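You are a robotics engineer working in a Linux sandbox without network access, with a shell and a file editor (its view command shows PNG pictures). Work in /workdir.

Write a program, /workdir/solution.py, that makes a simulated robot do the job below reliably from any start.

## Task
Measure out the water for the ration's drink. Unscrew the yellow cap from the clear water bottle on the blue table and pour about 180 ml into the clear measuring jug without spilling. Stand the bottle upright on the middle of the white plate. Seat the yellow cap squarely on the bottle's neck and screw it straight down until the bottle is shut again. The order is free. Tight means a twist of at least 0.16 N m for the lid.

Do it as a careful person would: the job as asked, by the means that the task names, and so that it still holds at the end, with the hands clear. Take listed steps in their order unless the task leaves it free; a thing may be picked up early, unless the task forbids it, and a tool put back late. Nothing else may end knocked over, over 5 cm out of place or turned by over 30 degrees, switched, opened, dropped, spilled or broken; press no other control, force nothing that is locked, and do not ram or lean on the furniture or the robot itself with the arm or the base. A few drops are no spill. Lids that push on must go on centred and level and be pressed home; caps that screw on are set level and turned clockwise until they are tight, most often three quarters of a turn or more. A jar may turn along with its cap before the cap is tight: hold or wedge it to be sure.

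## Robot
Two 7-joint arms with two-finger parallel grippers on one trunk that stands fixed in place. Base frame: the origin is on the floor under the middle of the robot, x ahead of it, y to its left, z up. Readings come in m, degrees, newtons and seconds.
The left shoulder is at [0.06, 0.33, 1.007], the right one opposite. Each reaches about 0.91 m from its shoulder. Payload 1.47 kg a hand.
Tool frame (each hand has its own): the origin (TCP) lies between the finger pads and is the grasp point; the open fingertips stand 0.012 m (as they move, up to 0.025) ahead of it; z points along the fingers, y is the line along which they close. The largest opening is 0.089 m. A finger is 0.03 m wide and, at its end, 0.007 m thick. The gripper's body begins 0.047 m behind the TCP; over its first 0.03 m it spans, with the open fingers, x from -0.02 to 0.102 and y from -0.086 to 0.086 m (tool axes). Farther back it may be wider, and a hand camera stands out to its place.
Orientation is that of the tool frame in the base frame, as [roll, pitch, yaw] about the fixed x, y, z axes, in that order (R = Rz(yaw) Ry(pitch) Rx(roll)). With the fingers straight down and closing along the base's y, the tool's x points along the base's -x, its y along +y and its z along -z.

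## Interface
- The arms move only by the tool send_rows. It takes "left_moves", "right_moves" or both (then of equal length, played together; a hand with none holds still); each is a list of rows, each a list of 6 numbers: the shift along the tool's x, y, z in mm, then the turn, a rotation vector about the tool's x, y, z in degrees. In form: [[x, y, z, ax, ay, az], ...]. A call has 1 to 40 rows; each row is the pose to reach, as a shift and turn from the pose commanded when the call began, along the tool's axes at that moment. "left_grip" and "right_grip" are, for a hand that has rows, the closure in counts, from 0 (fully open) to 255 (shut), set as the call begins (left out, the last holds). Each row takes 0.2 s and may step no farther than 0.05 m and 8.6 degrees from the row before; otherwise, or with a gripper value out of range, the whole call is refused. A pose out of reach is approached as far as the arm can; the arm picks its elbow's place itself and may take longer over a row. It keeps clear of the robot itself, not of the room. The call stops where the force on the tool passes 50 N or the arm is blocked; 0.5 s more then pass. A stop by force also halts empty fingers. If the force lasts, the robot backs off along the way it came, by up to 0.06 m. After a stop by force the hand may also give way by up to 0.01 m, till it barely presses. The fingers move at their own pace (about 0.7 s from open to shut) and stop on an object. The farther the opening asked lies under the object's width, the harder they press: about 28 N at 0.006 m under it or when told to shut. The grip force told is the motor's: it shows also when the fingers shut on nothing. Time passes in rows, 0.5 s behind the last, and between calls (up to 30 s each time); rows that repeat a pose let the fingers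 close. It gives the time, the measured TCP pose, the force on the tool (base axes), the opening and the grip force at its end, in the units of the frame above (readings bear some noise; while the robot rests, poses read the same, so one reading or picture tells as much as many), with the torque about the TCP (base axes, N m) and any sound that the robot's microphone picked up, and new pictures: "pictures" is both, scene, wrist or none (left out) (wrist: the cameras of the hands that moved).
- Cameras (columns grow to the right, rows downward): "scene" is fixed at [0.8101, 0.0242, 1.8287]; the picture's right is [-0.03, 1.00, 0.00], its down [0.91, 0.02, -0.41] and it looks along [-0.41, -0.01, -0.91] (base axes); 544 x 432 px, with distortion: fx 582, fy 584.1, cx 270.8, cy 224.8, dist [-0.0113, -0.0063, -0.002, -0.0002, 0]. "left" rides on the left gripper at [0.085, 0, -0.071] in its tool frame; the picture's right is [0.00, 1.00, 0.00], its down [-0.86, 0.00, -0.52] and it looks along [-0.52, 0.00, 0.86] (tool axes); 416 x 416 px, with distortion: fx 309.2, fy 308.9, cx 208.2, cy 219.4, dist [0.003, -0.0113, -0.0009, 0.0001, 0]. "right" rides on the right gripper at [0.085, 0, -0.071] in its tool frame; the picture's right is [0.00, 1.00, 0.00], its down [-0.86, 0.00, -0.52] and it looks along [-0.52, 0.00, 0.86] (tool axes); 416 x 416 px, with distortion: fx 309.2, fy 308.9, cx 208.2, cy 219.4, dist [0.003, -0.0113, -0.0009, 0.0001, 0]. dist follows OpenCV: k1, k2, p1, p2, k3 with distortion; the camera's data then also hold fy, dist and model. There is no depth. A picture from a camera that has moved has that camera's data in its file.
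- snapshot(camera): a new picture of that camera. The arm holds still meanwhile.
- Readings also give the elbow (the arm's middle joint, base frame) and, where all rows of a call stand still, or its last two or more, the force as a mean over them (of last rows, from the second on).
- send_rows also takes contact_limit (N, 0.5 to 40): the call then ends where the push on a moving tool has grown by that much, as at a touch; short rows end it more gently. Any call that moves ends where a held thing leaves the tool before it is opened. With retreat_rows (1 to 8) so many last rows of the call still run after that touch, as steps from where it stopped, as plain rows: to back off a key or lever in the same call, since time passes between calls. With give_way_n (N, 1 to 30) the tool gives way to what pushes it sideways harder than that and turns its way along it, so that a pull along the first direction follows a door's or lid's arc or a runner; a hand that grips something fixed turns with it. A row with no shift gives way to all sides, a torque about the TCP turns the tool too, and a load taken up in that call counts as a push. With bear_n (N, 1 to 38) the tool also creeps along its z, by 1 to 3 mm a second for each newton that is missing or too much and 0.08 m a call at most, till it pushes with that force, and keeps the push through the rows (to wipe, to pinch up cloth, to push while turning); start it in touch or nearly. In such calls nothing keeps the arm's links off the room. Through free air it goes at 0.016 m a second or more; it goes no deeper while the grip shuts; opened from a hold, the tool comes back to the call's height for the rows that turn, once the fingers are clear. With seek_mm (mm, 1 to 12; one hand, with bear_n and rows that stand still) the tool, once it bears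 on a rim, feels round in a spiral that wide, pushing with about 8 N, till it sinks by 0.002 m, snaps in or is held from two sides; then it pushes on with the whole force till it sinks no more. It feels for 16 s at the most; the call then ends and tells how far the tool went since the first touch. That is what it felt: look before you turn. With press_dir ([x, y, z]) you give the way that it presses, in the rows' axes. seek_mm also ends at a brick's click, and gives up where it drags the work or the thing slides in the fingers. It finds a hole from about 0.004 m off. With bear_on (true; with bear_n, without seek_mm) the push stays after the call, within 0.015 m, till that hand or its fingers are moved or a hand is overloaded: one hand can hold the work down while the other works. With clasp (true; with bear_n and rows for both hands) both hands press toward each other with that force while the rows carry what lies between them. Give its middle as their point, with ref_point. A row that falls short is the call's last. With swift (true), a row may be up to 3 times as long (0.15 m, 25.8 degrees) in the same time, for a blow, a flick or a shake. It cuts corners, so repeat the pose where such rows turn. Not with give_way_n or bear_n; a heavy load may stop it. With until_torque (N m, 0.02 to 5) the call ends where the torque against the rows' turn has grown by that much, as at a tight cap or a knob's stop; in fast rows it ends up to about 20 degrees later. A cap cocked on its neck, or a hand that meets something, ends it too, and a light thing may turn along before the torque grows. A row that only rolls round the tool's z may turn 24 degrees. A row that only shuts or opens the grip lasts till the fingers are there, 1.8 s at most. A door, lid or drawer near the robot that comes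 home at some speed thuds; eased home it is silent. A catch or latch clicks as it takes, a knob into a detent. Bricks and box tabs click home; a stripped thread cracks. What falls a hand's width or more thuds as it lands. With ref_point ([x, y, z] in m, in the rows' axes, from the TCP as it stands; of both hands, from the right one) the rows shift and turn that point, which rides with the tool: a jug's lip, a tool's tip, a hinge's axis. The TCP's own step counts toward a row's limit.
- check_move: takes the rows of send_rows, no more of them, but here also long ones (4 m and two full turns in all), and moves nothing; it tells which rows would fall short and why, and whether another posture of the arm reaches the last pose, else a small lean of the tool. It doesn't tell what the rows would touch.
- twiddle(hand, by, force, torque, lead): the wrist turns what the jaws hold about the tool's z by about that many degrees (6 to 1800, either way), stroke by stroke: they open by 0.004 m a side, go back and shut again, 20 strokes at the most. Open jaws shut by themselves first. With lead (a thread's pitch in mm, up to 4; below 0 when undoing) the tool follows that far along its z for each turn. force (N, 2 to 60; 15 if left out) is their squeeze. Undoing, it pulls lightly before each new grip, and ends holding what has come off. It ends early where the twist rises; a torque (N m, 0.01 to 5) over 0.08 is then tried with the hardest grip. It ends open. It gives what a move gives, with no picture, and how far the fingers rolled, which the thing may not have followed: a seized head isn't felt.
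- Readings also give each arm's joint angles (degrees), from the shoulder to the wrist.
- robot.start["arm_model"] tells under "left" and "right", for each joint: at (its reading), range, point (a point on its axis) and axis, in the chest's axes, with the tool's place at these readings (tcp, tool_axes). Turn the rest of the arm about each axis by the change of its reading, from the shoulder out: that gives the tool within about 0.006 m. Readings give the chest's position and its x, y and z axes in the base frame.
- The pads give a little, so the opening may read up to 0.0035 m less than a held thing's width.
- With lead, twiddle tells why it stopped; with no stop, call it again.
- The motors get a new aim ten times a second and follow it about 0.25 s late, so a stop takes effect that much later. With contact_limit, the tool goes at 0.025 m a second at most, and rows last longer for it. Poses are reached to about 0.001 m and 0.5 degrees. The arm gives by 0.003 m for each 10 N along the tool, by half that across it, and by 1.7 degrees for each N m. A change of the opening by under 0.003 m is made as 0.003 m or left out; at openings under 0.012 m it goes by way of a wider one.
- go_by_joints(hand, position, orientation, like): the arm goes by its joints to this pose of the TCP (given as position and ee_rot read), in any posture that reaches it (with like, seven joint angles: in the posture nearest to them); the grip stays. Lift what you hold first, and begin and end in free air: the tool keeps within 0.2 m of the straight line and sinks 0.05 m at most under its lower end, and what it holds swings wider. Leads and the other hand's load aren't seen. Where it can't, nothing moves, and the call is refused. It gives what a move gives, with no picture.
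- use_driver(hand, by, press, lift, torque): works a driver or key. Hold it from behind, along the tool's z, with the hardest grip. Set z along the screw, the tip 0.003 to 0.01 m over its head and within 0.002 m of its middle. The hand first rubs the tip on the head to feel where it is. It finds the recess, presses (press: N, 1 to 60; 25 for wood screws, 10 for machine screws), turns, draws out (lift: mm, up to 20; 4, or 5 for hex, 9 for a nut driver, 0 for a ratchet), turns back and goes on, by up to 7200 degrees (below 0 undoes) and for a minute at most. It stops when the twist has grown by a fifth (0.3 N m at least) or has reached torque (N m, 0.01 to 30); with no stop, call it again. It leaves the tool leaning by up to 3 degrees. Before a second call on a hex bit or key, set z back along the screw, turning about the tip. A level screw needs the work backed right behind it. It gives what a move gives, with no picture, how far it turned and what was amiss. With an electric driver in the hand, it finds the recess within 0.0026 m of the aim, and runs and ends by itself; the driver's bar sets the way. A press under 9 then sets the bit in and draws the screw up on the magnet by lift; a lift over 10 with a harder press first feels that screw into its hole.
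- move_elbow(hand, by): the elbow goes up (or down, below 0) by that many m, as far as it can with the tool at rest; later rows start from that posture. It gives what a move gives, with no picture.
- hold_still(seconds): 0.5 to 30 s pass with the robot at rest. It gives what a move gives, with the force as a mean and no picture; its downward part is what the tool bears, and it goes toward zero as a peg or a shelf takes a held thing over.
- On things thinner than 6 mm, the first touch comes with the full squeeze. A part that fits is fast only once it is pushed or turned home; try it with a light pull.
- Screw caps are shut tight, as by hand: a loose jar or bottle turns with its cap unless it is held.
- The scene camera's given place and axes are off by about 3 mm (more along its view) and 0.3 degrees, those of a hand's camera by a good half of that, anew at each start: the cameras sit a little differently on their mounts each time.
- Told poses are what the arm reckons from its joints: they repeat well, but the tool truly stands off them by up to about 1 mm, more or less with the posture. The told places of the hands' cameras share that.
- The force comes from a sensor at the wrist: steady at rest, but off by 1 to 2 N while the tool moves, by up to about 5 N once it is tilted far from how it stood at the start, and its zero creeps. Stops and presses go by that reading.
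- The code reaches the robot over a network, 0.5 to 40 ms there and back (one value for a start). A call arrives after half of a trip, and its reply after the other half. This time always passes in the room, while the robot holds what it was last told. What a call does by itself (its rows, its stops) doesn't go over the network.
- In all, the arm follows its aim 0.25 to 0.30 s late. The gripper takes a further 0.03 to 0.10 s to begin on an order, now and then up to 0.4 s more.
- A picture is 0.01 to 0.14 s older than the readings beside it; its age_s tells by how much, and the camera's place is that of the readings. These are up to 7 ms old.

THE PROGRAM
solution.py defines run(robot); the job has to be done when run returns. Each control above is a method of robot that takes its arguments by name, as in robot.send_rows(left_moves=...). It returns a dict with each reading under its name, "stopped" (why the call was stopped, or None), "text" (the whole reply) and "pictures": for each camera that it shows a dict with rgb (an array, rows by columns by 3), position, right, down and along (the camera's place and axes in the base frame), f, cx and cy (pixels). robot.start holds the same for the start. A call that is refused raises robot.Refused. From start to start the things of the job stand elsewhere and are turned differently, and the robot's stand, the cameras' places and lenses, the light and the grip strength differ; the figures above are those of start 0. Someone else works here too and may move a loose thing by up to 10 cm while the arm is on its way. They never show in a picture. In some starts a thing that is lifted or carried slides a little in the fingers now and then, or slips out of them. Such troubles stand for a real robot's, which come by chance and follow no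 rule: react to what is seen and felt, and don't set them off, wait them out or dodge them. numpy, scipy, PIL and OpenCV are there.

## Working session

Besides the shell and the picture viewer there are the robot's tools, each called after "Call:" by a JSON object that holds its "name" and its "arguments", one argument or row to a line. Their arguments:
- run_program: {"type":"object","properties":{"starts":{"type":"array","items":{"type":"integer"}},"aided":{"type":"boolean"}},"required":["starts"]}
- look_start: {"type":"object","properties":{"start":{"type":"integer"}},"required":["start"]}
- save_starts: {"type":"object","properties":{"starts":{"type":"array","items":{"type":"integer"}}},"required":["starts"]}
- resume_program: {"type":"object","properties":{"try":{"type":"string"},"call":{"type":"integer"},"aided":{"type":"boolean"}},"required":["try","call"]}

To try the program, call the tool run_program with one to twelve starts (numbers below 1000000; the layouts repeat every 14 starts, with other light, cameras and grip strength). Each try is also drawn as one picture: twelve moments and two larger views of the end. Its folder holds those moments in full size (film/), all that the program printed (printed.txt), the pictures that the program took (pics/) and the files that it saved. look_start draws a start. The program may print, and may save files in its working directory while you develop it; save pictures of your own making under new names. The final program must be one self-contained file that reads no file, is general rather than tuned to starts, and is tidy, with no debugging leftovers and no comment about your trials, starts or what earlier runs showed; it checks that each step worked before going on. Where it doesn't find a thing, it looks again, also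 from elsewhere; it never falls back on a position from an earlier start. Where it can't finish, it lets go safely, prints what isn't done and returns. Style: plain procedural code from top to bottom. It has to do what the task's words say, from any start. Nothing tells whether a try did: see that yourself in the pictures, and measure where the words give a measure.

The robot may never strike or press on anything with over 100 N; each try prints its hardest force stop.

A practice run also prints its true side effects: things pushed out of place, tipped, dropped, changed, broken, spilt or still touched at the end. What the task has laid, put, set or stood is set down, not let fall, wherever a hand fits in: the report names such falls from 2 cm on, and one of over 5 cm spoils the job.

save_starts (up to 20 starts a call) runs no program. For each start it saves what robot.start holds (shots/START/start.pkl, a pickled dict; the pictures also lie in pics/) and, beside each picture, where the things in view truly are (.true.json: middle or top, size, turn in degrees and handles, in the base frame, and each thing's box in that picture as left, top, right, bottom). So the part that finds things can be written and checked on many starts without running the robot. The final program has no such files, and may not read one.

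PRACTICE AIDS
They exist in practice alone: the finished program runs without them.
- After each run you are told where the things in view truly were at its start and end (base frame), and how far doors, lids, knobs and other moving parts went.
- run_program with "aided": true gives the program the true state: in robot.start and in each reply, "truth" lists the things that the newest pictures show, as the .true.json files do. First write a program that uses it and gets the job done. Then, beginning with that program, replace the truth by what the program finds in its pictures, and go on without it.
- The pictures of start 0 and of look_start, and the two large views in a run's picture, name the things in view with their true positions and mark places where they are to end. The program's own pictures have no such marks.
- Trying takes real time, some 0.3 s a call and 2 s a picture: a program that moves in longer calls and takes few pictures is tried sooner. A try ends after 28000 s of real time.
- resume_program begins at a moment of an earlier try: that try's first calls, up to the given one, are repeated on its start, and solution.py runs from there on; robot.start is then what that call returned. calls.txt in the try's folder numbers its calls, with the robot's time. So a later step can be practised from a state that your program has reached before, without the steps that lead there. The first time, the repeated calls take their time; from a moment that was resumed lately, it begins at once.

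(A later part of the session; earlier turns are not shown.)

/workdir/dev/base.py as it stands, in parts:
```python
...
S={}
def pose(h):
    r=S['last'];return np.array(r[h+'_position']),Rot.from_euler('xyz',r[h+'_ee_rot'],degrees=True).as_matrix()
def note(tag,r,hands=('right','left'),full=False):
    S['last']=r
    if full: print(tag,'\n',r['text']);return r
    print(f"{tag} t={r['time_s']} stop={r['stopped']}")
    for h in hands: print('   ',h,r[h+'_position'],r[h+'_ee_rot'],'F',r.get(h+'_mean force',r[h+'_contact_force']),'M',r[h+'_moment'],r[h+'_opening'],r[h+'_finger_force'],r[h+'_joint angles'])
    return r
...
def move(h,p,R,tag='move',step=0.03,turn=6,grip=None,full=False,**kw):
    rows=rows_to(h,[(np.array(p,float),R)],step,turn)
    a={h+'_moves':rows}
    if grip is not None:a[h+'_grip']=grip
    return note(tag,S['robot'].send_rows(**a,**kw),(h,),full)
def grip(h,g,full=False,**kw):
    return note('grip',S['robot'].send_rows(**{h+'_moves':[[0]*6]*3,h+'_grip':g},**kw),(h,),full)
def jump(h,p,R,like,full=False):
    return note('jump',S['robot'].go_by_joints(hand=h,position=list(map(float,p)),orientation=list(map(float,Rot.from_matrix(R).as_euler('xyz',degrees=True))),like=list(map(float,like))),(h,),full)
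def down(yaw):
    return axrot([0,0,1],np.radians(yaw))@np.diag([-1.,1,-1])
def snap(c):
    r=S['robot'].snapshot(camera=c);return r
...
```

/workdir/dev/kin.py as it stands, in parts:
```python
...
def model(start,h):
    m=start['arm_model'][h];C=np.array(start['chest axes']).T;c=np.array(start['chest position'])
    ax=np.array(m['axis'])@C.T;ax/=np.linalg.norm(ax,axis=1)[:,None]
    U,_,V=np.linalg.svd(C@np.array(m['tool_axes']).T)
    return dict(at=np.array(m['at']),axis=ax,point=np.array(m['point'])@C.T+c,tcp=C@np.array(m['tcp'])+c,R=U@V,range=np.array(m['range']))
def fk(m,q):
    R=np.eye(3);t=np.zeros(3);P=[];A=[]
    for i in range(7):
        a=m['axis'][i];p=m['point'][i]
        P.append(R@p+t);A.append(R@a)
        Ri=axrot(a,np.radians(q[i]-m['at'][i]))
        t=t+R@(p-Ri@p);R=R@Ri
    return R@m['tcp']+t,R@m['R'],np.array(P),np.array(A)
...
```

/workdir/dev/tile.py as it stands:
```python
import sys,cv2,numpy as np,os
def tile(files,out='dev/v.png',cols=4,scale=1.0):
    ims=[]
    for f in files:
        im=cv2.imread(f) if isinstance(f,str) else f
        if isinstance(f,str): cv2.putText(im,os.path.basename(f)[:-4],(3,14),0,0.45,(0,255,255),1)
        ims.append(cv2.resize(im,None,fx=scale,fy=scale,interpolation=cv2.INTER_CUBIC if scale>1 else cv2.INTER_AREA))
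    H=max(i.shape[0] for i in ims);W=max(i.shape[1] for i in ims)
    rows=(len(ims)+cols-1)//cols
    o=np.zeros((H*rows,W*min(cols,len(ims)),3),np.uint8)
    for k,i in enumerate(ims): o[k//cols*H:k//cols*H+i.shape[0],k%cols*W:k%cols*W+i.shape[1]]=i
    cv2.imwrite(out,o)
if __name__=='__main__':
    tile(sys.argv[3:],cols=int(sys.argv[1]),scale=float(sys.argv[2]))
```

Call:
{"name": "resume_program", "arguments": {
  "try": "004_start0",
  "call": 48,
  "aided": true
}}

```text
start 0: the program ran to its end; ended at 354 s after 117 calls; force stops 0; side effects: spilled 6 ml or g; measuring jug was pushed out of place; water bottle is still touched; water bottle/cap is still touched; something was spilt; picture: runs/005_start0/film.png
truly, at the start (base frame, m): water bottle middle [0.52, -0.004, 0.856], turned 85.0 degrees; measuring jug middle [0.545, 0.195, 0.822], turned -82.0 degrees; side plate middle [0.644, -0.185, 0.76], turned -137.0 degrees; lid middle [0.52, -0.004, 0.96], turned 85.0 degrees
truly, at the end (base frame, m): water bottle middle [0.52, -0.003, 0.877], turned 60.0 degrees; measuring jug middle [0.608, 0.216, 0.822], turned -52.0 degrees; side plate middle [0.644, -0.185, 0.76], turned -137.0 degrees; lid middle [0.499, 0.36, 1.134], turned 137.0 degrees; pouch stand middle [0.743, 0.261, 0.8], turned 135.0 degrees; dial middle [0.587, 0.375, 0.798], turned to 0.0 degrees (shut 0.0, open 355.0); kitchen timer middle [0.587, 0.375, 0.767], turned -45.0 degrees; kitchen scale tare button middle [0.668, 0.427, 0.769], slid to -0.0 (shut 0.0, open 0.002)
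truly, parts that move: dial turns from 0 (shut) to 355 (open) degrees: 0 at the start, 0 to 0 on the way, 0 at the end; kitchen scale tare button slides from 0 (shut) to 2 (open) mm: -0 at the start, -0 to -0 on the way, -0 at the end
 [0.0, 0.0, 1.0]]
stops so far: 1, the hardest at 58 N
W 60 332.7 [-0.02, -0.02, -0.19] [-0.02, 0.17, 0.02] None
W 60 334.2 [0.01, 0.0, -0.2] [-0.01, 0.15, 0.03] None
W 60 335.8 [0.02, -0.02, -0.2] [-0.02, 0.17, 0.01] None
move t=336.9 stop=None
    right [0.6907, 0.1112, 0.9052] [90.0, -45.0, 135.0] F [-0.2, -0.2, 0.0] M [-0.04, 0.18, 0.02] 0.0588 27.0 [1.0, 75.8, 47.0, 88.5, -27.0, -49.8, -75.8]
W 45 338.4 [-0.18, 0.0, -0.1] [-0.03, 0.17, 0.0] None
W 45 339.9 [-0.17, 0.02, -0.09] [-0.03, 0.16, 0.0] None
W 45 341.4 [-0.18, 0.02, -0.11] [-0.02, 0.15, 0.0] None
move t=343.6 stop=None
    right [0.5207, -0.0029, 0.9356] [-46.0, -89.9, -89.1] F [0.0, 0.4, -0.4] M [-0.03, 0.1, 0.0] 0.0588 26.8 [-27.9, 68.9, 62.0, 141.8, -22.3, -70.5, -53.8]
move t=344.7 stop=None
    right [0.52, -0.0034, 0.866] [33.7, -90.0, -168.9] F [0.1, 0.1, -0.1] M [-0.05, 0.14, 0.04] 0.0588 26.5 [-24.3, 79.4, 53.4, 135.7, -32.1, -72.6, -55.5]
W up 346.3 [-0.02, 0.02, -0.22] [-0.02, 0.11, 0.04] None
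W up 347.8 [0.0, 0.01, -0.23] [-0.03, 0.12, 0.03] None
W up 349.3 [-0.01, 0.01, -0.25] [-0.04, 0.13, 0.04] None
W up 350.8 [-0.01, 0.0, -0.28] [-0.03, 0.12, 0.04] None
W up 352.3 [0.0, 0.0, -0.28] [-0.03, 0.12, 0.02] None
W up 353.8 [0.0, 0.01, -0.28] [-0.02, 0.11, 0.01] None
[{'name': 'water bottle', 'centre': [0.52, -0.003, 0.877], 'size': [0.064, 0.064, 0.213], 'yaw': 60.0, 'tilt': 0, 'foot_top_z': [0.77, 0.983]}, {'name': 'measuring jug', 'centre': [0.608, 0.216, 0.822], 'size': [0.173, 0.12, 0.145], 'yaw': -52.0, 'tilt': 0, 'foot_top_z': [0.75, 0.895], 'handles': [[0.658, 0.153, 0.83]]}, {'name': 'side plate', 'centre': [0.644, -0.185, 0.76], 'size': [0.2, 0.197, 0.02], 'yaw': -137.0, 'tilt': 0, 'foot_top_z': [0.75, 0.77]}, {'name': 'lid', 'centre': [0.499, 0.36, 1.134], 'size': [0.032, 0.032, 0.013], 'yaw': 137.0, 'tilt': 1, 'foot_top_z': [1.127, 1.141]}, {'name': 'pouch stand', 'centre': [0.743, 0.261, 0.8], 'size': [0.19, 0.11, 0.101], 'yaw': 135.0, 'tilt': 0, 'foot_top_z': [0.75, 0.851]}, {'name': 'dial', 'centre': [0.587, 0.375, 0.798], 'moves': 'turns', 'axis': [0.0, 0.0, -1.0], 'pivot': [0.587, 0.375, 0.789], 'now': 0.0, 'shut_open': [0.0, 355.0]}, {'name': 'kitchen timer', 'centre': [0.587, 0.375, 0.767], 'size': [0.062, 0.062, 0.034], 'yaw': -45.0, 'tilt': 0, 'foot_top_z': [0.75, 0.784]}, {'name': 'kitchen scale tare button', 'centre': [0.668, 0.427, 0.769], 'handles': [[0.668, 0.427, 0.771]], 'moves': 'slides', 'axis': [0.0, 0.0, -1.0], 'now': -0.0, 'shut_open': [0.0, 0.002]}]
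```

```bash
cd /workdir; grep -e '^W' -e '^    right' -e sound runs/005_start0/printed.txt | awk '/^W/{k=$2; if(k!=p){printf "\n W%s t=%s:",k,$3}; printf " %s",$6; p=k; next} {printf "\n%s", substr($0,1,150); p=""}' | head -120; p=runs/005_start0/pics; python3 dev/tile.py 4 0.9 $(ls $p/*.png | tail -n +4)
```

```text
    right [0.52, -0.0031, 0.8658] [68.3, -90.0, 156.8] F [0.1, 0.3, -1.8] M [-0.04, 0.12, -0.02] 0.0588 27.3 [-24.6, 79.4, 53.5, 135.7, -32.2, -72.1, 
 Wup t=213.1: -1.8] -1.8] -1.8] -1.8] -1.82] -1.82]
    right [0.5209, -0.0039, 0.936] [-83.9, -90.0, -51.1] F [0.4, 0.1, -1.7] M [-0.05, 0.12, 0.03] 0.0588 27.5 [-28.7, 69.2, 62.5, 142.0, -22.2, -69.8,
    right [0.6921, 0.1111, 0.9057] [90.1, -45.1, 134.8] F [-0.1, 0.1, -2.1] M [0.04, 0.14, -0.01] 0.0588 27.4 [1.1, 75.7, 46.8, 88.3, -26.8, -49.6, -7
 W45 t=225.4: -1.92] -1.94] -1.93]
    right [0.7013, 0.1002, 0.9165] [89.9, -29.9, 134.9] F [-0.3, -0.4, -2.1] M [0.05, 0.16, 0.03] 0.0588 27.7 [2.7, 71.8, 40.9, 87.6, -27.8, -50.1, -8
 W60 t=231.1: -1.84] -1.83] -1.84]
    right [0.704, 0.0983, 0.9208] [90.1, -25.8, 135.1] F [0.0, 0.1, -2.0] M [0.05, 0.16, -0.01] 0.0588 27.4 [2.1, 71.3, 41.0, 87.6, -28.4, -49.1, -86.
 W64 t=237.0: -1.99] -1.99] -1.97]
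    right [0.7052, 0.0963, 0.9215] [90.1, -24.3, 135.1] F [0.0, 0.1, -1.7] M [0.0, 0.2, 0.0] 0.0588 27.7 [2.1, 70.9, 40.4, 87.6, -28.7, -49.2, -87.2]
 W66 t=242.5: -1.68] -1.68] -1.69]
    right [0.7064, 0.0958, 0.9241] [89.9, -21.7, 135.1] F [-0.2, 0.2, -1.5] M [-0.01, 0.22, -0.03] 0.0588 27.5 [2.7, 70.4, 39.4, 87.2, -28.7, -49.3, -
 W68 t=248.2: -1.57] -1.55] -1.56]
    right [0.7062, 0.0958, 0.9252] [90.0, -20.0, 135.0] F [-0.2, 0.2, -1.7] M [0.01, 0.19, -0.04] 0.0588 27.3 [3.1, 69.7, 38.6, 87.5, -28.3, -49.6, -8
 W70 t=253.7: -1.85] -1.87] -1.85]
    right [0.7071, 0.0941, 0.9272] [90.0, -18.1, 135.1] F [0.1, 0.2, -1.9] M [0.02, 0.17, -0.01] 0.0588 27.5 [3.3, 69.2, 37.9, 87.5, -28.5, -49.6, -90
 W72 t=259.1: -1.84] -1.84] -1.82]
    right [0.7082, 0.0942, 0.9286] [90.1, -16.1, 134.7] F [-0.2, 0.0, -1.6] M [-0.01, 0.2, 0.0] 0.0588 27.1 [3.9, 68.7, 37.0, 87.3, -27.9, -49.7, -92.
 W74 t=264.9: -1.62] -1.61] -1.61]
    right [0.7088, 0.0929, 0.9295] [90.1, -14.1, 134.8] F [0.0, 0.2, -1.7] M [-0.01, 0.19, -0.01] 0.0588 27.4 [4.2, 68.2, 36.2, 87.4, -27.9, -49.9, -9
 W76 t=270.5: -1.74] -1.73] -1.73]
    right [0.7087, 0.0937, 0.9321] [90.0, -11.9, 135.3] F [-0.1, 0.1, -1.8] M [0.02, 0.16, -0.02] 0.0588 27.5 [4.4, 67.8, 35.5, 87.1, -28.8, -49.7, -9
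 W78 t=276.2: -1.79] -1.8] -1.79]
    right [0.7086, 0.0924, 0.934] [89.9, -9.8, 134.8] F [0.1, 0.4, -1.5] M [-0.02, 0.2, -0.02] 0.0588 27.9 [5.0, 67.0, 34.5, 87.5, -27.7, -50.3, -95.6
 W80 t=281.7: -1.64] -1.65] -1.64]
    right [0.7099, 0.0928, 0.935] [90.1, -8.1, 134.8] F [0.1, -0.2, -1.2] M [-0.05, 0.19, 0.04] 0.0588 27.6 [5.4, 66.7, 33.9, 87.2, -27.7, -50.0, -96.
 W82 t=287.2: -1.75] -1.76] -1.76]
    right [0.7089, 0.0931, 0.9366] [90.1, -6.1, 134.9] F [-0.1, 0.0, -1.6] M [-0.02, 0.17, 0.01] 0.0588 27.6 [5.9, 66.1, 33.0, 87.5, -27.5, -50.3, -97
 W84 t=292.9: -1.78] -1.77] -1.77]
    right [0.7091, 0.0919, 0.9392] [90.0, -3.8, 135.4] F [0.1, 0.0, -1.8] M [-0.02, 0.15, 0.04] 0.0588 28.1 [5.9, 65.5, 32.2, 87.5, -28.5, -50.2, -98.
 W86 t=298.6: -1.66] -1.63] -1.63]
    right [0.7098, 0.0934, 0.9405] [90.0, -2.2, 135.0] F [-0.2, 0.4, -1.7] M [-0.03, 0.14, -0.04] 0.0588 27.1 [6.7, 65.3, 31.5, 87.1, -27.7, -50.3, -9
 W88 t=304.0: -1.69] -1.6] -1.54]
    right [0.7084, 0.0936, 0.9426] [90.0, 0.3, 135.1] F [-0.1, 0.1, -1.4] M [-0.03, 0.13, 0.0] 0.0588 27.5 [7.2, 64.6, 30.5, 87.5, -27.4, -50.7, -101.
 W90 t=309.8: -1.27] -1.12] -1.04]
    right [0.7088, 0.093, 0.9431] [90.0, 2.0, 135.0] F [0.1, 0.4, -1.3] M [-0.01, 0.09, -0.01] 0.0588 26.9 [7.6, 64.3, 29.8, 87.5, -27.3, -50.8, -102.
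 W92 t=315.2: -0.95] -0.84] -0.79]
    right [0.7077, 0.094, 0.9452] [90.0, 3.7, 135.0] F [-0.1, 0.1, -0.5] M [-0.06, 0.13, 0.0] 0.0588 27.0 [8.1, 63.7, 29.1, 87.7, -27.0, -51.0, -103.7
 W94 t=320.7: -0.41] -0.32] -0.27] -0.23] -0.19] -0.17]
 W60 t=332.7: -0.19] -0.2] -0.2]
    right [0.6907, 0.1112, 0.9052] [90.0, -45.0, 135.0] F [-0.2, -0.2, 0.0] M [-0.04, 0.18, 0.02] 0.0588 27.0 [1.0, 75.8, 47.0, 88.5, -27.0, -49.8, -7
 W45 t=338.4: -0.1] -0.09] -0.11]
    right [0.5207, -0.0029, 0.9356] [-46.0, -89.9, -89.1] F [0.0, 0.4, -0.4] M [-0.03, 0.1, 0.0] 0.0588 26.8 [-27.9, 68.9, 62.0, 141.8, -22.3, -70.5, 
    right [0.52, -0.0034, 0.866] [33.7, -90.0, -168.9] F [0.1, 0.1, -0.1] M [-0.05, 0.14, 0.04] 0.0588 26.5 [-24.3, 79.4, 53.4, 135.7, -32.1, -72.6, -
 Wup t=346.3: -0.22] -0.23] -0.25] -0.28] -0.28] -0.28]
```

View /workdir/dev/v.png

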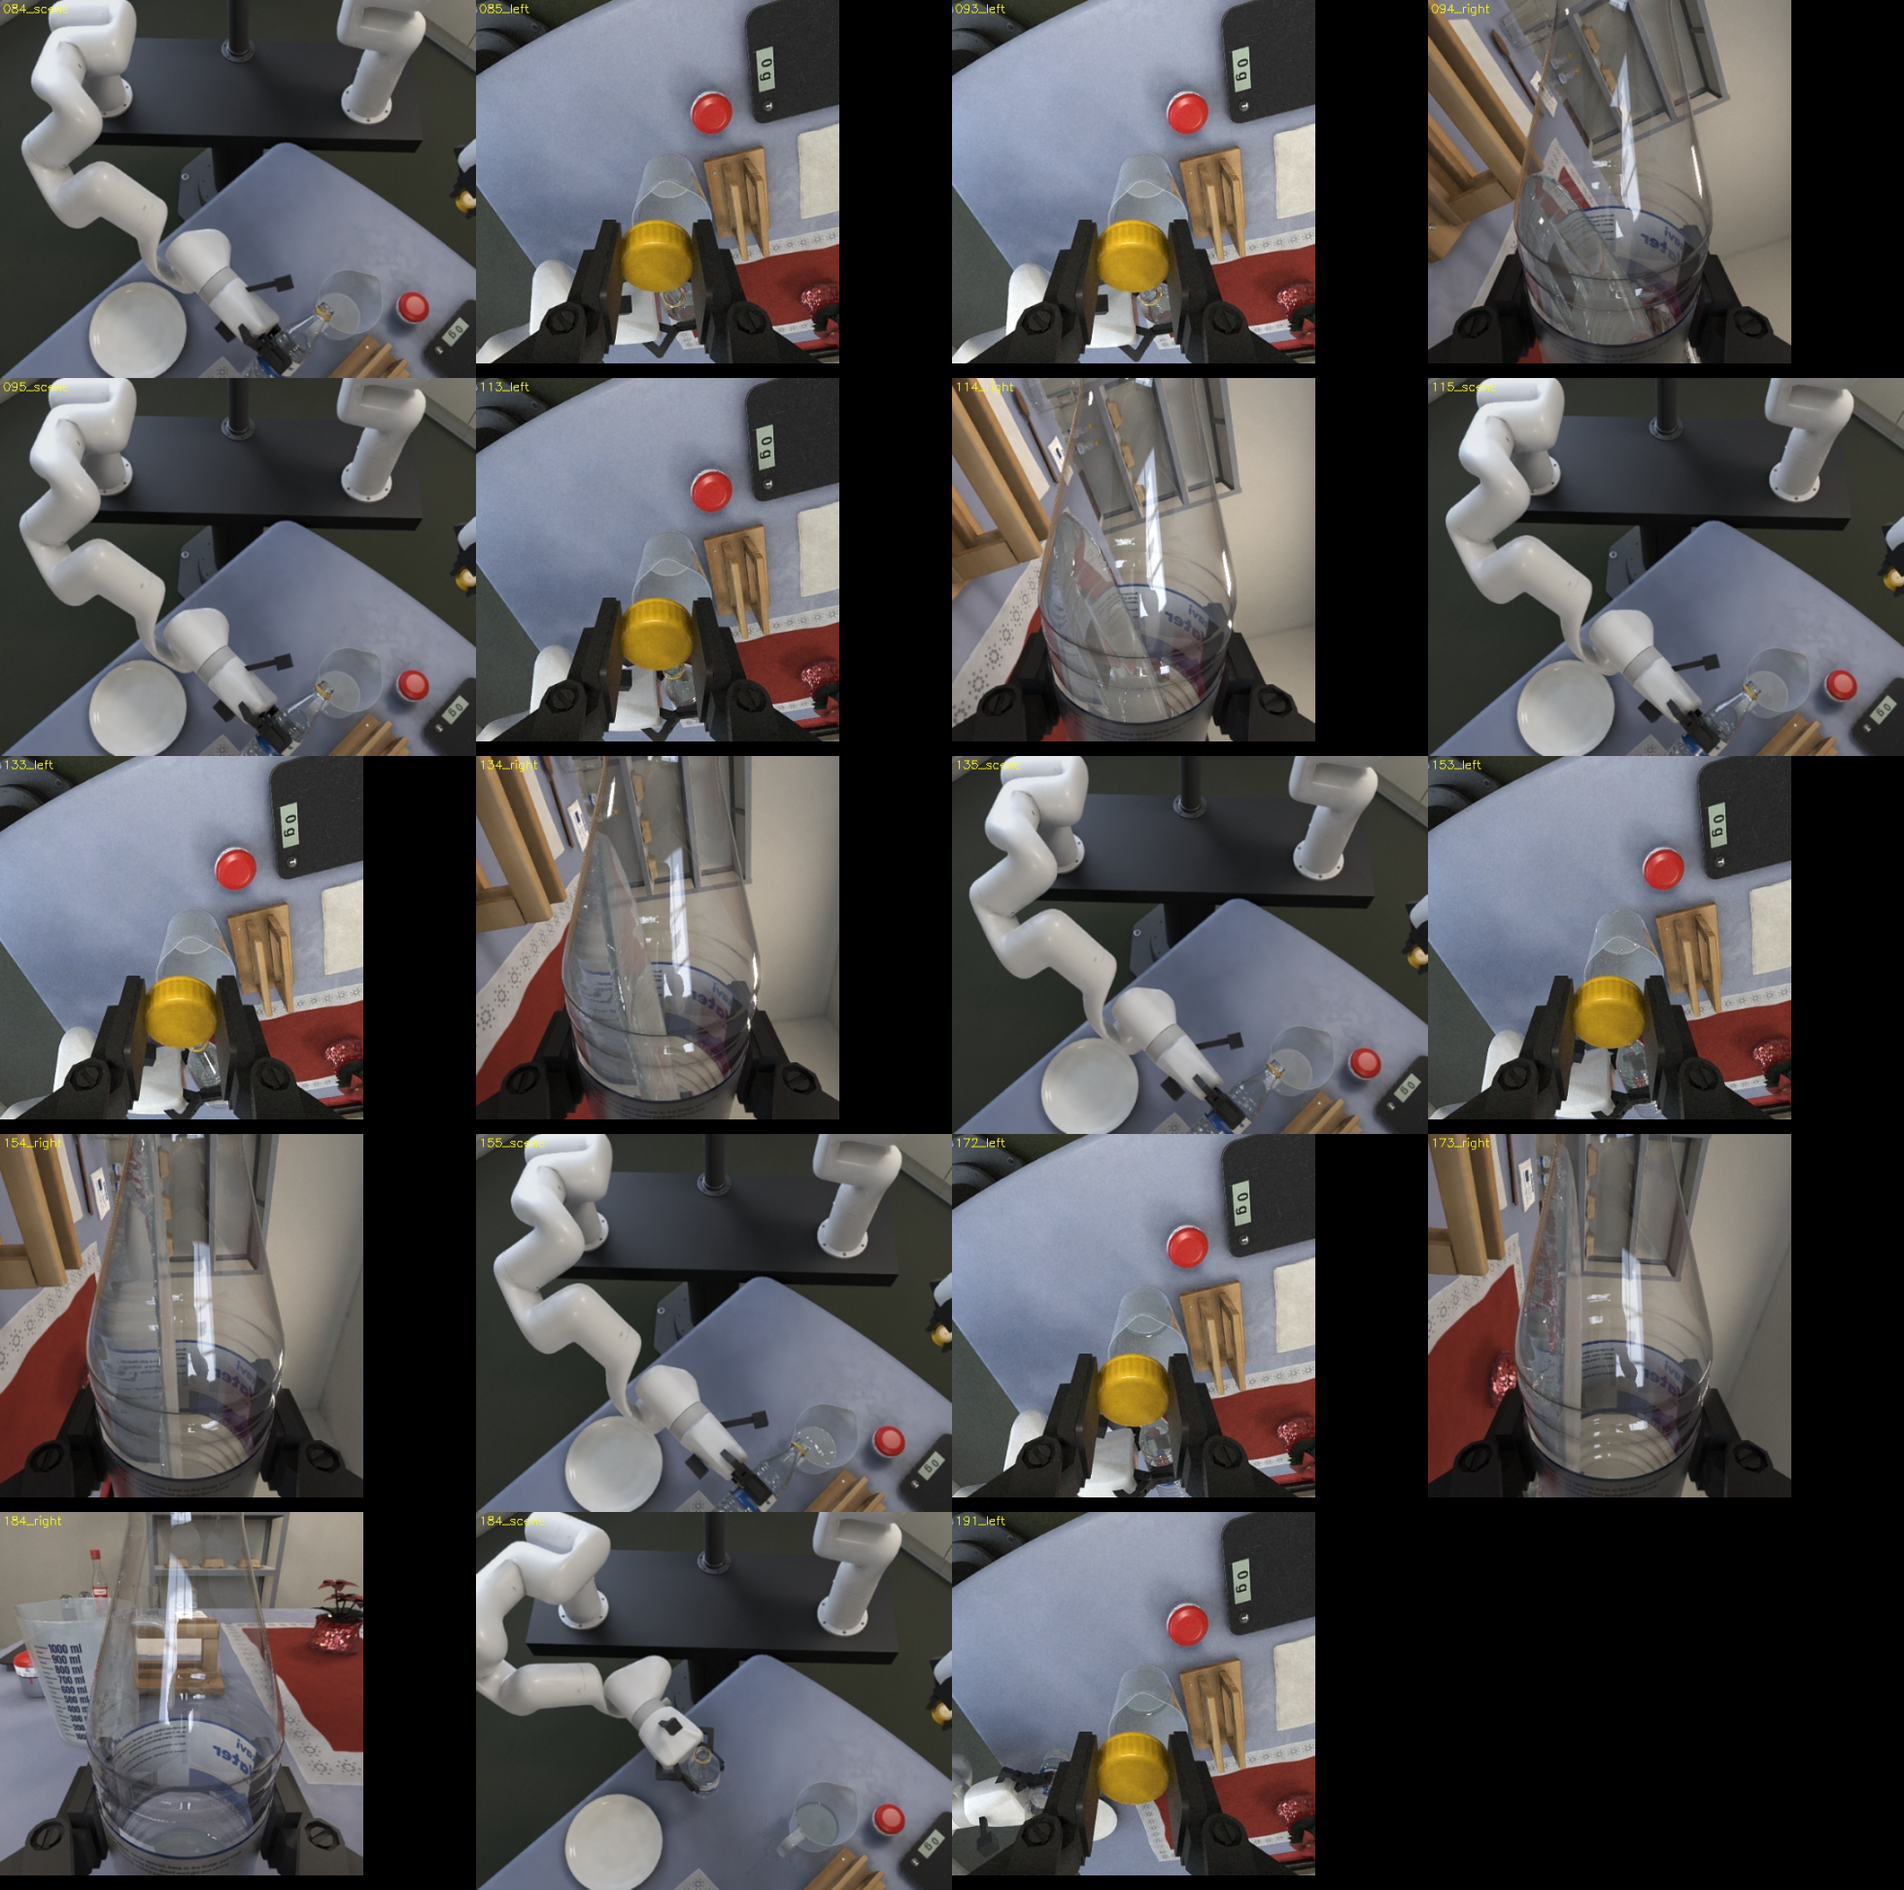

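```bash
cd /workdir; cat > dev/e4.py <<'E'
def W(tag,sec=0.5):
    r=S['robot'].hold_still(seconds=sec);S['last']=r
    print('W',tag,r['time_s'],*r['right_mean force'],*r['right_moment'],*r['right_position'],*r['left_mean force']);return r
def rows(tag,rr,**k):
    r=S['robot'].send_rows(right_moves=rr,**k);S['last']=r
    print('R',tag,r['time_s'],*r.get('right_mean force',r['right_contact_force']),*r['right_moment'],*r['right_position']);return r
def run(robot):
    S['robot']=robot;S['last']=robot.start
    p,R=pose('left')
    move('left',p+[0,0,0.15],R)
    b,R=pose('right')
    move('right',b+[0,0,0.02],R,step=0.01)
    for k in range(3):W('rest')
    for k in range(6):rows('zero',[[0]*6]*3);W('zero')
    for k in range(16):rows('1mm',[[1*(-1)**k,0,0,0,0,0]]*3);W('1mm')
    for k in range(12):rows('0.1mm',[[0.1*(-1)**k,0,0,0,0,0]]*3);W('0.1mm')
    for k in range(16):rows('roll',[[0,0,0,0,0,(-1)**k]]*3);W('roll')
    for k in range(16):rows('back',[[0,0,0,0,0,2]]+[[0]*6]*3);W('back')
    for k in range(16):rows('slow',[[0,0,0,0,0,0.1*(-1)**k*min(j,10)] for j in range(1,14)]);W('slow')
    for k in range(10):W('creep',10)
    for k in range(3):
        move('right',b+[0,0,0.0015],R,step=0.01)
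        W('held');W('held')
        rows('open',[[0]*6]*3,right_grip=0);W('open');W('open')
        move('right',b,R,step=0.01)
        rows('shut',[[0]*6]*3,right_grip=255);W('shut')
        move('right',b+[0,0,0.01],R,step=0.01)
    print(snap('left')['truth'][0])
E
cat dev/kin.py dev/base.py dev/e4.py > solution.py
```

```text
(no output)
```

Call:
{"name": "resume_program", "arguments": {
  "try": "004_start0",
  "call": 48,
  "aided": true
}}

```text
start 0: the program ran to its end; ended at 560 s after 210 calls; force stops 0; side effects: water bottle is still touched; water bottle/cap is still touched; picture: runs/006_start0/film.png
truly, at the start (base frame, m): water bottle middle [0.52, -0.004, 0.856], turned 85.0 degrees; measuring jug middle [0.545, 0.195, 0.822], turned -82.0 degrees; side plate middle [0.644, -0.185, 0.76], turned -137.0 degrees; lid middle [0.52, -0.004, 0.96], turned 85.0 degrees
truly, at the end (base frame, m): water bottle middle [0.523, -0.002, 0.864], turned 59.0 degrees; measuring jug middle [0.614, 0.175, 0.822], turned -82.0 degrees; side plate middle [0.644, -0.185, 0.76], turned -137.0 degrees; lid middle [0.522, -0.003, 1.149], turned 132.0 degrees; pouch stand middle [0.743, 0.261, 0.8], turned 135.0 degrees; dial middle [0.587, 0.375, 0.798], turned to 0.0 degrees (shut 0.0, open 355.0); kitchen timer middle [0.587, 0.375, 0.767], turned -45.0 degrees
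truly, parts that move: dial turns from 0 (shut) to 355 (open) degrees: 0 at the start, 0 to 0 on the way, 0 at the end
 t=539.2 stop=None
    right [0.5201, -0.0035, 0.8548] [80.0, -90.0, 145.2] F [0.0, 0.2, -1.8] M [-0.03, 0.12, 0.0] 0.0588 27.9 [-23.8, 80.5, 51.9, 134.5, -33.7, -72.4, -54.6]
move t=539.9 stop=None
    right [0.5214, -0.0042, 0.8486] [-75.5, -90.0, -59.9] F [-0.1, 0.2, -1.8] M [-0.03, 0.12, -0.02] 0.0588 27.5 [-23.9, 82.2, 51.8, 133.7, -34.2, -72.5, -55.7]
W held 540.9 0.02 0.1 -1.92 -0.02 0.12 0.01 0.5212 -0.0033 0.8481 -0.06 -0.06 -0.48
W held 541.9 0.03 0.11 -1.89 -0.03 0.13 0.01 0.5212 -0.0033 0.8481 -0.05 -0.05 -0.47
R open 543.5 0.1 0.11 0.23 -0.02 0.12 0.03 0.5213 -0.0034 0.8481
W open 544.5 0.14 0.12 0.62 -0.01 0.11 0.03 0.5213 -0.0034 0.8481 -0.05 -0.05 -0.49
W open 545.5 0.14 0.1 0.61 -0.01 0.11 0.03 0.5213 -0.0034 0.8481 -0.04 -0.01 -0.51
move t=546.2 stop=None
    right [0.5202, -0.0044, 0.8459] [-99.3, -90.0, -36.1] F [0.3, 0.3, 0.9] M [-0.05, 0.15, 0.02] 0.0888 0.1 [-23.8, 82.5, 51.5, 133.6, -34.5, -72.6, -55.6]
R shut 547.8 0.2 0.23 0.95 0.0 0.11 0.04 0.5209 -0.0037 0.8461
W shut 548.8 0.07 0.1 0.77 -0.02 0.14 0.05 0.5209 -0.0037 0.8461 -0.04 0.01 -0.49
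move t=549.7 stop=None
    right [0.5206, -0.0041, 0.8554] [57.0, -90.0, 167.9] F [0.1, 0.7, -1.6] M [-0.05, 0.14, -0.04] 0.0588 28.1 [-24.3, 80.9, 52.4, 134.7, -33.4, -72.2, -55.4]
move t=550.4 stop=None
    right [0.5206, -0.004, 0.8477] [74.7, -90.0, 150.2] F [0.1, 0.3, -1.7] M [-0.05, 0.14, 0.0] 0.0588 27.7 [-23.8, 82.0, 51.5, 133.7, -34.5, -72.4, -55.3]
W held 551.4 0.09 0.35 -1.59 -0.06 0.16 0.0 0.5205 -0.0039 0.8479 -0.05 0.02 -0.49
W held 552.5 0.08 0.35 -1.59 -0.06 0.15 -0.01 0.5205 -0.0039 0.8479 -0.05 0.04 -0.47
R open 554.0 0.12 0.32 0.52 -0.03 0.14 0.0 0.5205 -0.004 0.8479
W open 555.0 0.12 0.29 0.91 -0.04 0.14 0.01 0.5205 -0.004 0.8479 -0.05 0.04 -0.48
W open 556.0 0.12 0.27 0.91 -0.03 0.13 -0.01 0.5205 -0.004 0.8479 -0.05 0.04 -0.48
move t=556.8 stop=None
    right [0.5212, -0.0033, 0.846] [61.8, -90.0, 163.1] F [0.0, 0.3, 0.9] M [-0.05, 0.15, -0.02] 0.0883 0.2 [-23.7, 82.2, 51.4, 133.3, -34.7, -72.3, -55.2]
R shut 558.3 0.07 -0.01 2.3 -0.05 0.05 0.0 0.5207 -0.0029 0.8468
W shut 559.3 -0.34 -0.23 3.66 -0.06 0.06 0.01 0.5207 -0.0029 0.8468 -0.01 -0.01 -0.48
move t=560.2 stop=None
    right [0.5208, -0.0043, 0.8547] [-152.6, -89.8, 17.4] F [0.3, 0.3, -1.9] M [-0.03, 0.12, 0.01] 0.0588 26.9 [-24.1, 80.7, 52.2, 134.6, -33.2, -72.4, -55.2]
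{'name': 'water bottle', 'centre': [0.523, -0.002, 0.864], 'size': [0.064, 0.064, 0.213], 'yaw': 59.0, 'tilt': 0, 'foot_top_z': [0.758, 0.971]}
```

```bash
cd /workdir; python3 - <<'E'
import numpy as np,collections
np.set_printoptions(precision=2,suppress=True,linewidth=220)
D=collections.OrderedDict()
for l in open('runs/006_start0/printed.txt'):
    w=l.split()
    if w and w[0]=='W': D.setdefault(w[1],[]).append([float(x) for x in w[2:]])
for k,v in D.items():
    v=np.array(v);print(k,'t',v[0,0],v[-1,0],'mean %.3f sd %.3f'%(v[:,3].mean(),v[:,3].std()));print('  Fz',v[:,3]);print('  Lz',v[:,-1])
A=np.vstack([D[k] for k in('1mm','roll','back','slow')])
print(np.corrcoef(A[:,1:10].T))
X=np.c_[np.ones(len(A)),A[:,[1,2,4,5,6]]];c=np.linalg.lstsq(X,A[:,3],rcond=None)[0];print(c,(A[:,3]-X@c).std(),A[:,3].std())
E
```

```text
rest t 209.4 211.4 mean -1.907 sd 0.005
  Fz [-1.91 -1.9  -1.91]
  Lz [-0.04 -0.06 -0.04]
zero t 213.6 224.4 mean -1.923 sd 0.007
  Fz [-1.92 -1.91 -1.92 -1.93 -1.93 -1.93]
  Lz [-0.04 -0.03 -0.04 -0.04 -0.04 -0.02]
1mm t 226.5 258.9 mean -1.866 sd 0.056
  Fz [-1.95 -1.93 -1.94 -1.92 -1.92 -1.87 -1.88 -1.8  -1.89 -1.89 -1.81 -1.79 -1.83 -1.85 -1.8  -1.78]
  Lz [-0.02 -0.02  0.01  0.    0.   -0.02 -0.04 -0.04 -0.09 -0.06 -0.05 -0.05 -0.07 -0.08 -0.09 -0.08]
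0.1mm t 261.0 284.7 mean -1.758 sd 0.014
  Fz [-1.77 -1.78 -1.76 -1.74 -1.78 -1.76 -1.76 -1.75 -1.76 -1.75 -1.75 -1.73]
  Lz [-0.09 -0.08 -0.07 -0.08 -0.1  -0.08 -0.07 -0.07 -0.05 -0.06 -0.04 -0.06]
roll t 286.9 319.2 mean -1.719 sd 0.071
  Fz [-1.68 -1.75 -1.71 -1.76 -1.67 -1.78 -1.7  -1.63 -1.58 -1.67 -1.74 -1.66 -1.75 -1.84 -1.86 -1.72]
  Lz [-0.04 -0.06 -0.07 -0.04 -0.05 -0.07 -0.08 -0.1  -0.1  -0.11 -0.15 -0.12 -0.12 -0.12 -0.13 -0.15]
back t 321.6 356.9 mean -1.730 sd 0.126
  Fz [-1.68 -1.73 -1.66 -1.57 -1.8  -1.6  -1.64 -1.63 -1.61 -1.85 -1.76 -1.58 -1.76 -1.92 -1.95 -1.94]
  Lz [-0.17 -0.17 -0.34 -0.34 -0.36 -0.36 -0.32 -0.32 -0.34 -0.29 -0.33 -0.31 -0.32 -0.3  -0.28 -0.25]
slow t 361.0 423.4 mean -1.776 sd 0.086
  Fz [-1.78 -1.85 -1.83 -1.74 -1.86 -1.82 -1.85 -1.78 -1.87 -1.86 -1.8  -1.68 -1.71 -1.79 -1.57 -1.63]
  Lz [-0.26 -0.26 -0.3  -0.31 -0.32 -0.31 -0.38 -0.37 -0.38 -0.38 -0.38 -0.38 -0.38 -0.34 -0.33 -0.32]
creep t 433.9 528.4 mean -1.683 sd 0.030
  Fz [-1.65 -1.65 -1.65 -1.66 -1.68 -1.68 -1.69 -1.71 -1.72 -1.74]
  Lz [-0.32 -0.36 -0.41 -0.43 -0.43 -0.45 -0.47 -0.48 -0.49 -0.49]
held t 530.4 552.5 mean -1.697 sd 0.148
  Fz [-1.6  -1.59 -1.92 -1.89 -1.59 -1.59]
  Lz [-0.48 -0.48 -0.48 -0.47 -0.49 -0.47]
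open t 534.0 556.0 mean 0.832 sd 0.155
  Fz [0.97 0.97 0.62 0.61 0.91 0.91]
  Lz [-0.5  -0.52 -0.49 -0.51 -0.48 -0.48]
shut t 538.3 559.3 mean 2.843 sd 1.477
  Fz [4.1  0.77 3.66]
  Lz [-0.5  -0.49 -0.48]
[[ 1.   -0.24  0.03  0.13 -0.06  0.73  0.09 -0.03 -0.31]
 [-0.24  1.   -0.3   0.1  -0.19 -0.69 -0.27 -0.05  0.32]
 [ 0.03 -0.3   1.   -0.7   0.72  0.25  0.35  0.12 -0.34]
 [ 0.13  0.1  -0.7   1.   -0.82 -0.04 -0.26 -0.06  0.05]
 [-0.06 -0.19  0.72 -0.82  1.    0.15  0.31 -0.07 -0.17]
 [ 0.73 -0.69  0.25 -0.04  0.15  1.    0.24  0.02 -0.49]
 [ 0.09 -0.27  0.35 -0.26  0.31  0.24  1.   -0.25 -0.1 ]
 [-0.03 -0.05  0.12 -0.06 -0.07  0.02 -0.25  1.    0.07]
 [-0.31  0.32 -0.34  0.05 -0.17 -0.49 -0.1   0.07  1.  ]]
[-2.34  0.03 -0.15 -3.39  3.64  0.19] 0.06752208051465886 0.10584839080466694
```

```bash
cd /workdir; cat > dev/e5.py <<'E'
def T(r,names=('lid',)):
    for t in r.get('truth',[]):
        if t['name'] in names: print('      T',{k:v for k,v in t.items() if k not in('size','box')})
def extra(r): print('     ',{k:v for k,v in r.items() if not k.startswith(('left_','right_','chest','text','pictures','truth'))})
def run(robot):
    S['robot']=robot;S['last']=robot.start
    p,R=pose('left')
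    c=np.array([0.521,-0.004,0.9755])
    r=move('left',c+[0,0,0.02],down(0),pictures='wrist');T(r)
    r=move('left',c+[0,0,-0.002],down(0),step=0.002,contact_limit=4,pictures='wrist');T(r);extra(r)
    r=note('bear',robot.send_rows(left_moves=[[0]*6]*5,bear_n=5,pictures='wrist'));T(r);extra(r)
    r=note('tw',robot.twiddle(hand='left',by=720,force=30,lead=3,torque=0.25));extra(r)
    r=snap('left');T(r)
    r=grip('left',255,pictures='wrist');T(r)
    for k in range(3):
        r=note('turn',robot.send_rows(left_moves=[[0,0,0,0,0,0.5*j] for j in range(1,5)]+[[0,0,0,0,0,2]]*3));T(r);extra(r)
    r=grip('left',0,pictures='wrist');T(r)
    p,R=pose('left')
    move('left',p+[0,0,0.2],R)
    move('left',[0.3,0.42,1.25],down(0))
    grip('right',0)
    p,R=pose('right')
    move('right',p-0.07*R[:,2],R)
    move('right',p-0.07*R[:,2]+[0,0,0.3],R)
    m=model(robot.start,'right') if 'arm_model' in robot.start else None
    q0=np.array(S['last']['right_joint angles'])
    way=[q0,np.array([0,-10,20,100,0,90,0.]),np.array([-20,0,50,110,90,80,100.]),np.array([-30,30,56,130,160,60,140.])]
    for a,b in zip(way,way[1:]):
        n=int(np.ceil(np.abs(b-a).max()/40))
        for k in range(1,n+1):
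            q=a+(b-a)*k/n;p,R,_,_=fk(m,q);print('want',np.round(q,1),p)
            try: r=jump('right',p,R,q)
            except robot.Refused as e: print('refused',e)
    snap('scene')
E
cat dev/kin.py dev/base.py dev/e5.py > solution.py
```

```text
(no output)
```

Call:
{"name": "resume_program", "arguments": {
  "try": "004_start0",
  "call": 48,
  "aided": true
}}

```text
start 0: the program ran to its end; ended at 267 s after 25 calls; force stops 1, the hardest at 54 N; side effects: water bottle/cap is still touched; picture: runs/007_start0/film.png
truly, at the start (base frame, m): water bottle middle [0.52, -0.004, 0.856], turned 85.0 degrees; measuring jug middle [0.545, 0.195, 0.822], turned -82.0 degrees; side plate middle [0.644, -0.185, 0.76], turned -137.0 degrees; lid middle [0.52, -0.004, 0.96], turned 85.0 degrees
truly, at the end (base frame, m): water bottle middle [0.521, -0.003, 0.857], turned 65.0 degrees; measuring jug middle [0.614, 0.175, 0.822], turned -82.0 degrees; side plate middle [0.644, -0.185, 0.76], turned -137.0 degrees; lid middle [0.522, -0.003, 0.96], turned -69.0 degrees; pouch stand middle [0.743, 0.261, 0.8], turned 135.0 degrees; dial middle [0.587, 0.375, 0.798], turned to 0.0 degrees (shut 0.0, open 355.0)
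truly, parts that move: dial turns from 0 (shut) to 355 (open) degrees: 0 at the start, 0 to 0 on the way, 0 at the end
 1.1457] [93.3, -90.0, 132.5] F [-0.2, 0.6, 0.8] M [-0.05, 0.12, -0.08] 0.0888 0.1 [-75.3, 41.6, 115.6, 157.2, 2.0, -47.4, -38.2]
want [-56.5  28.7  91.7 142.9   1.5 -13.  -28.6] [0.5105 0.0017 0.984 ]
jump t=255.3 stop=None
    right [0.5106, 0.0014, 0.9843] [-168.5, -55.6, 42.4] F [-0.1, 0.0, 0.6] M [-0.03, 0.06, -0.01] 0.0888 0.2 [-56.6, 28.7, 92.0, 143.0, 2.3, -13.1, -29.3]
want [-37.6  15.8  67.8 128.6   1.   21.3 -19.1] [ 0.5283 -0.0387  0.9153]
jump t=256.8 stop=None
    right [0.5288, -0.0388, 0.9159] [-172.1, -26.8, 42.5] F [-0.6, 0.5, 0.5] M [0.01, -0.01, -0.01] 0.0888 0.0 [-36.7, 15.3, 66.9, 128.4, 2.1, 21.6, -19.7]
want [-18.8   2.9  43.9 114.3   0.5  55.7  -9.6] [ 0.5244 -0.1105  0.9811]
jump t=258.2 stop=None
    right [0.5246, -0.1108, 0.9809] [-179.0, -8.4, 34.1] F [-0.2, 0.1, 0.0] M [-0.01, 0.0, 0.0] 0.0888 0.1 [-17.6, 2.7, 42.6, 114.5, 0.6, 55.4, -9.7]
want [  0. -10.  20. 100.   0.  90.   0.] [ 0.4534 -0.1812  1.1306]
jump t=259.6 stop=None
    right [0.4533, -0.1818, 1.1317] [176.5, 0.4, 19.7] F [-0.2, 0.1, 0.4] M [-0.01, 0.0, -0.01] 0.0888 0.1 [0.2, -10.2, 19.7, 100.1, 0.0, 89.9, -0.1]
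want [ -6.7  -6.7  30.  103.3  30.   86.7  33.3] [ 0.4092 -0.0423  1.1086]
jump t=261.0 stop=None
    right [0.4093, -0.0418, 1.1086] [-159.9, 18.2, -9.9] F [0.0, 0.2, 0.1] M [0.0, -0.01, -0.02] 0.0888 0.0 [-5.0, -6.4, 28.6, 103.2, 29.8, 86.6, 33.6]
want [-13.3  -3.3  40.  106.7  60.   83.3  66.7] [0.3793 0.065  1.1458]
jump t=262.4 stop=None
    right [0.3793, 0.0646, 1.1457] [-164.0, 55.8, -43.5] F [-0.2, 0.1, 0.1] M [-0.02, -0.07, -0.04] 0.0888 0.1 [-2.6, -2.9, 29.7, 106.7, 59.5, 83.0, 67.0]
want [-20.   0.  50. 110.  90.  80. 100.] [0.3878 0.1248 1.2153]
jump t=263.8 stop=None
    right [0.3873, 0.1249, 1.216] [97.2, 60.0, -153.3] F [-0.2, 0.7, 0.6] M [-0.06, -0.06, -0.04] 0.0888 0.1 [-0.4, -0.2, 30.4, 110.0, 89.9, 79.9, 100.2]
want [-25.  15.  53. 120. 125.  70. 120.] [0.5378 0.0719 1.1572]
jump t=265.2 stop=None
    right [0.5378, 0.0725, 1.1569] [69.1, 2.4, 165.7] F [-0.2, 0.5, 0.9] M [-0.07, 0.05, -0.06] 0.0888 0.0 [-24.0, 14.7, 52.0, 120.0, 125.3, 70.2, 120.1]
want [-30.  30.  56. 130. 160.  60. 140.] [ 0.6122 -0.0206  0.9784]
jump t=266.8 stop=stopped (right hand): the force on the tool passed its limit at 54 N (the readings are from after the stop); the commanded pose is now the measured one
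    right [0.6262, -0.0159, 1.0132] [71.9, -65.9, 142.9] F [0.2, 0.1, 2.6] M [0.01, 0.28, 0.03] 0.0828 0.0 [-31.8, 27.4, 60.0, 126.5, 163.8, 54.5, 144.1]
```

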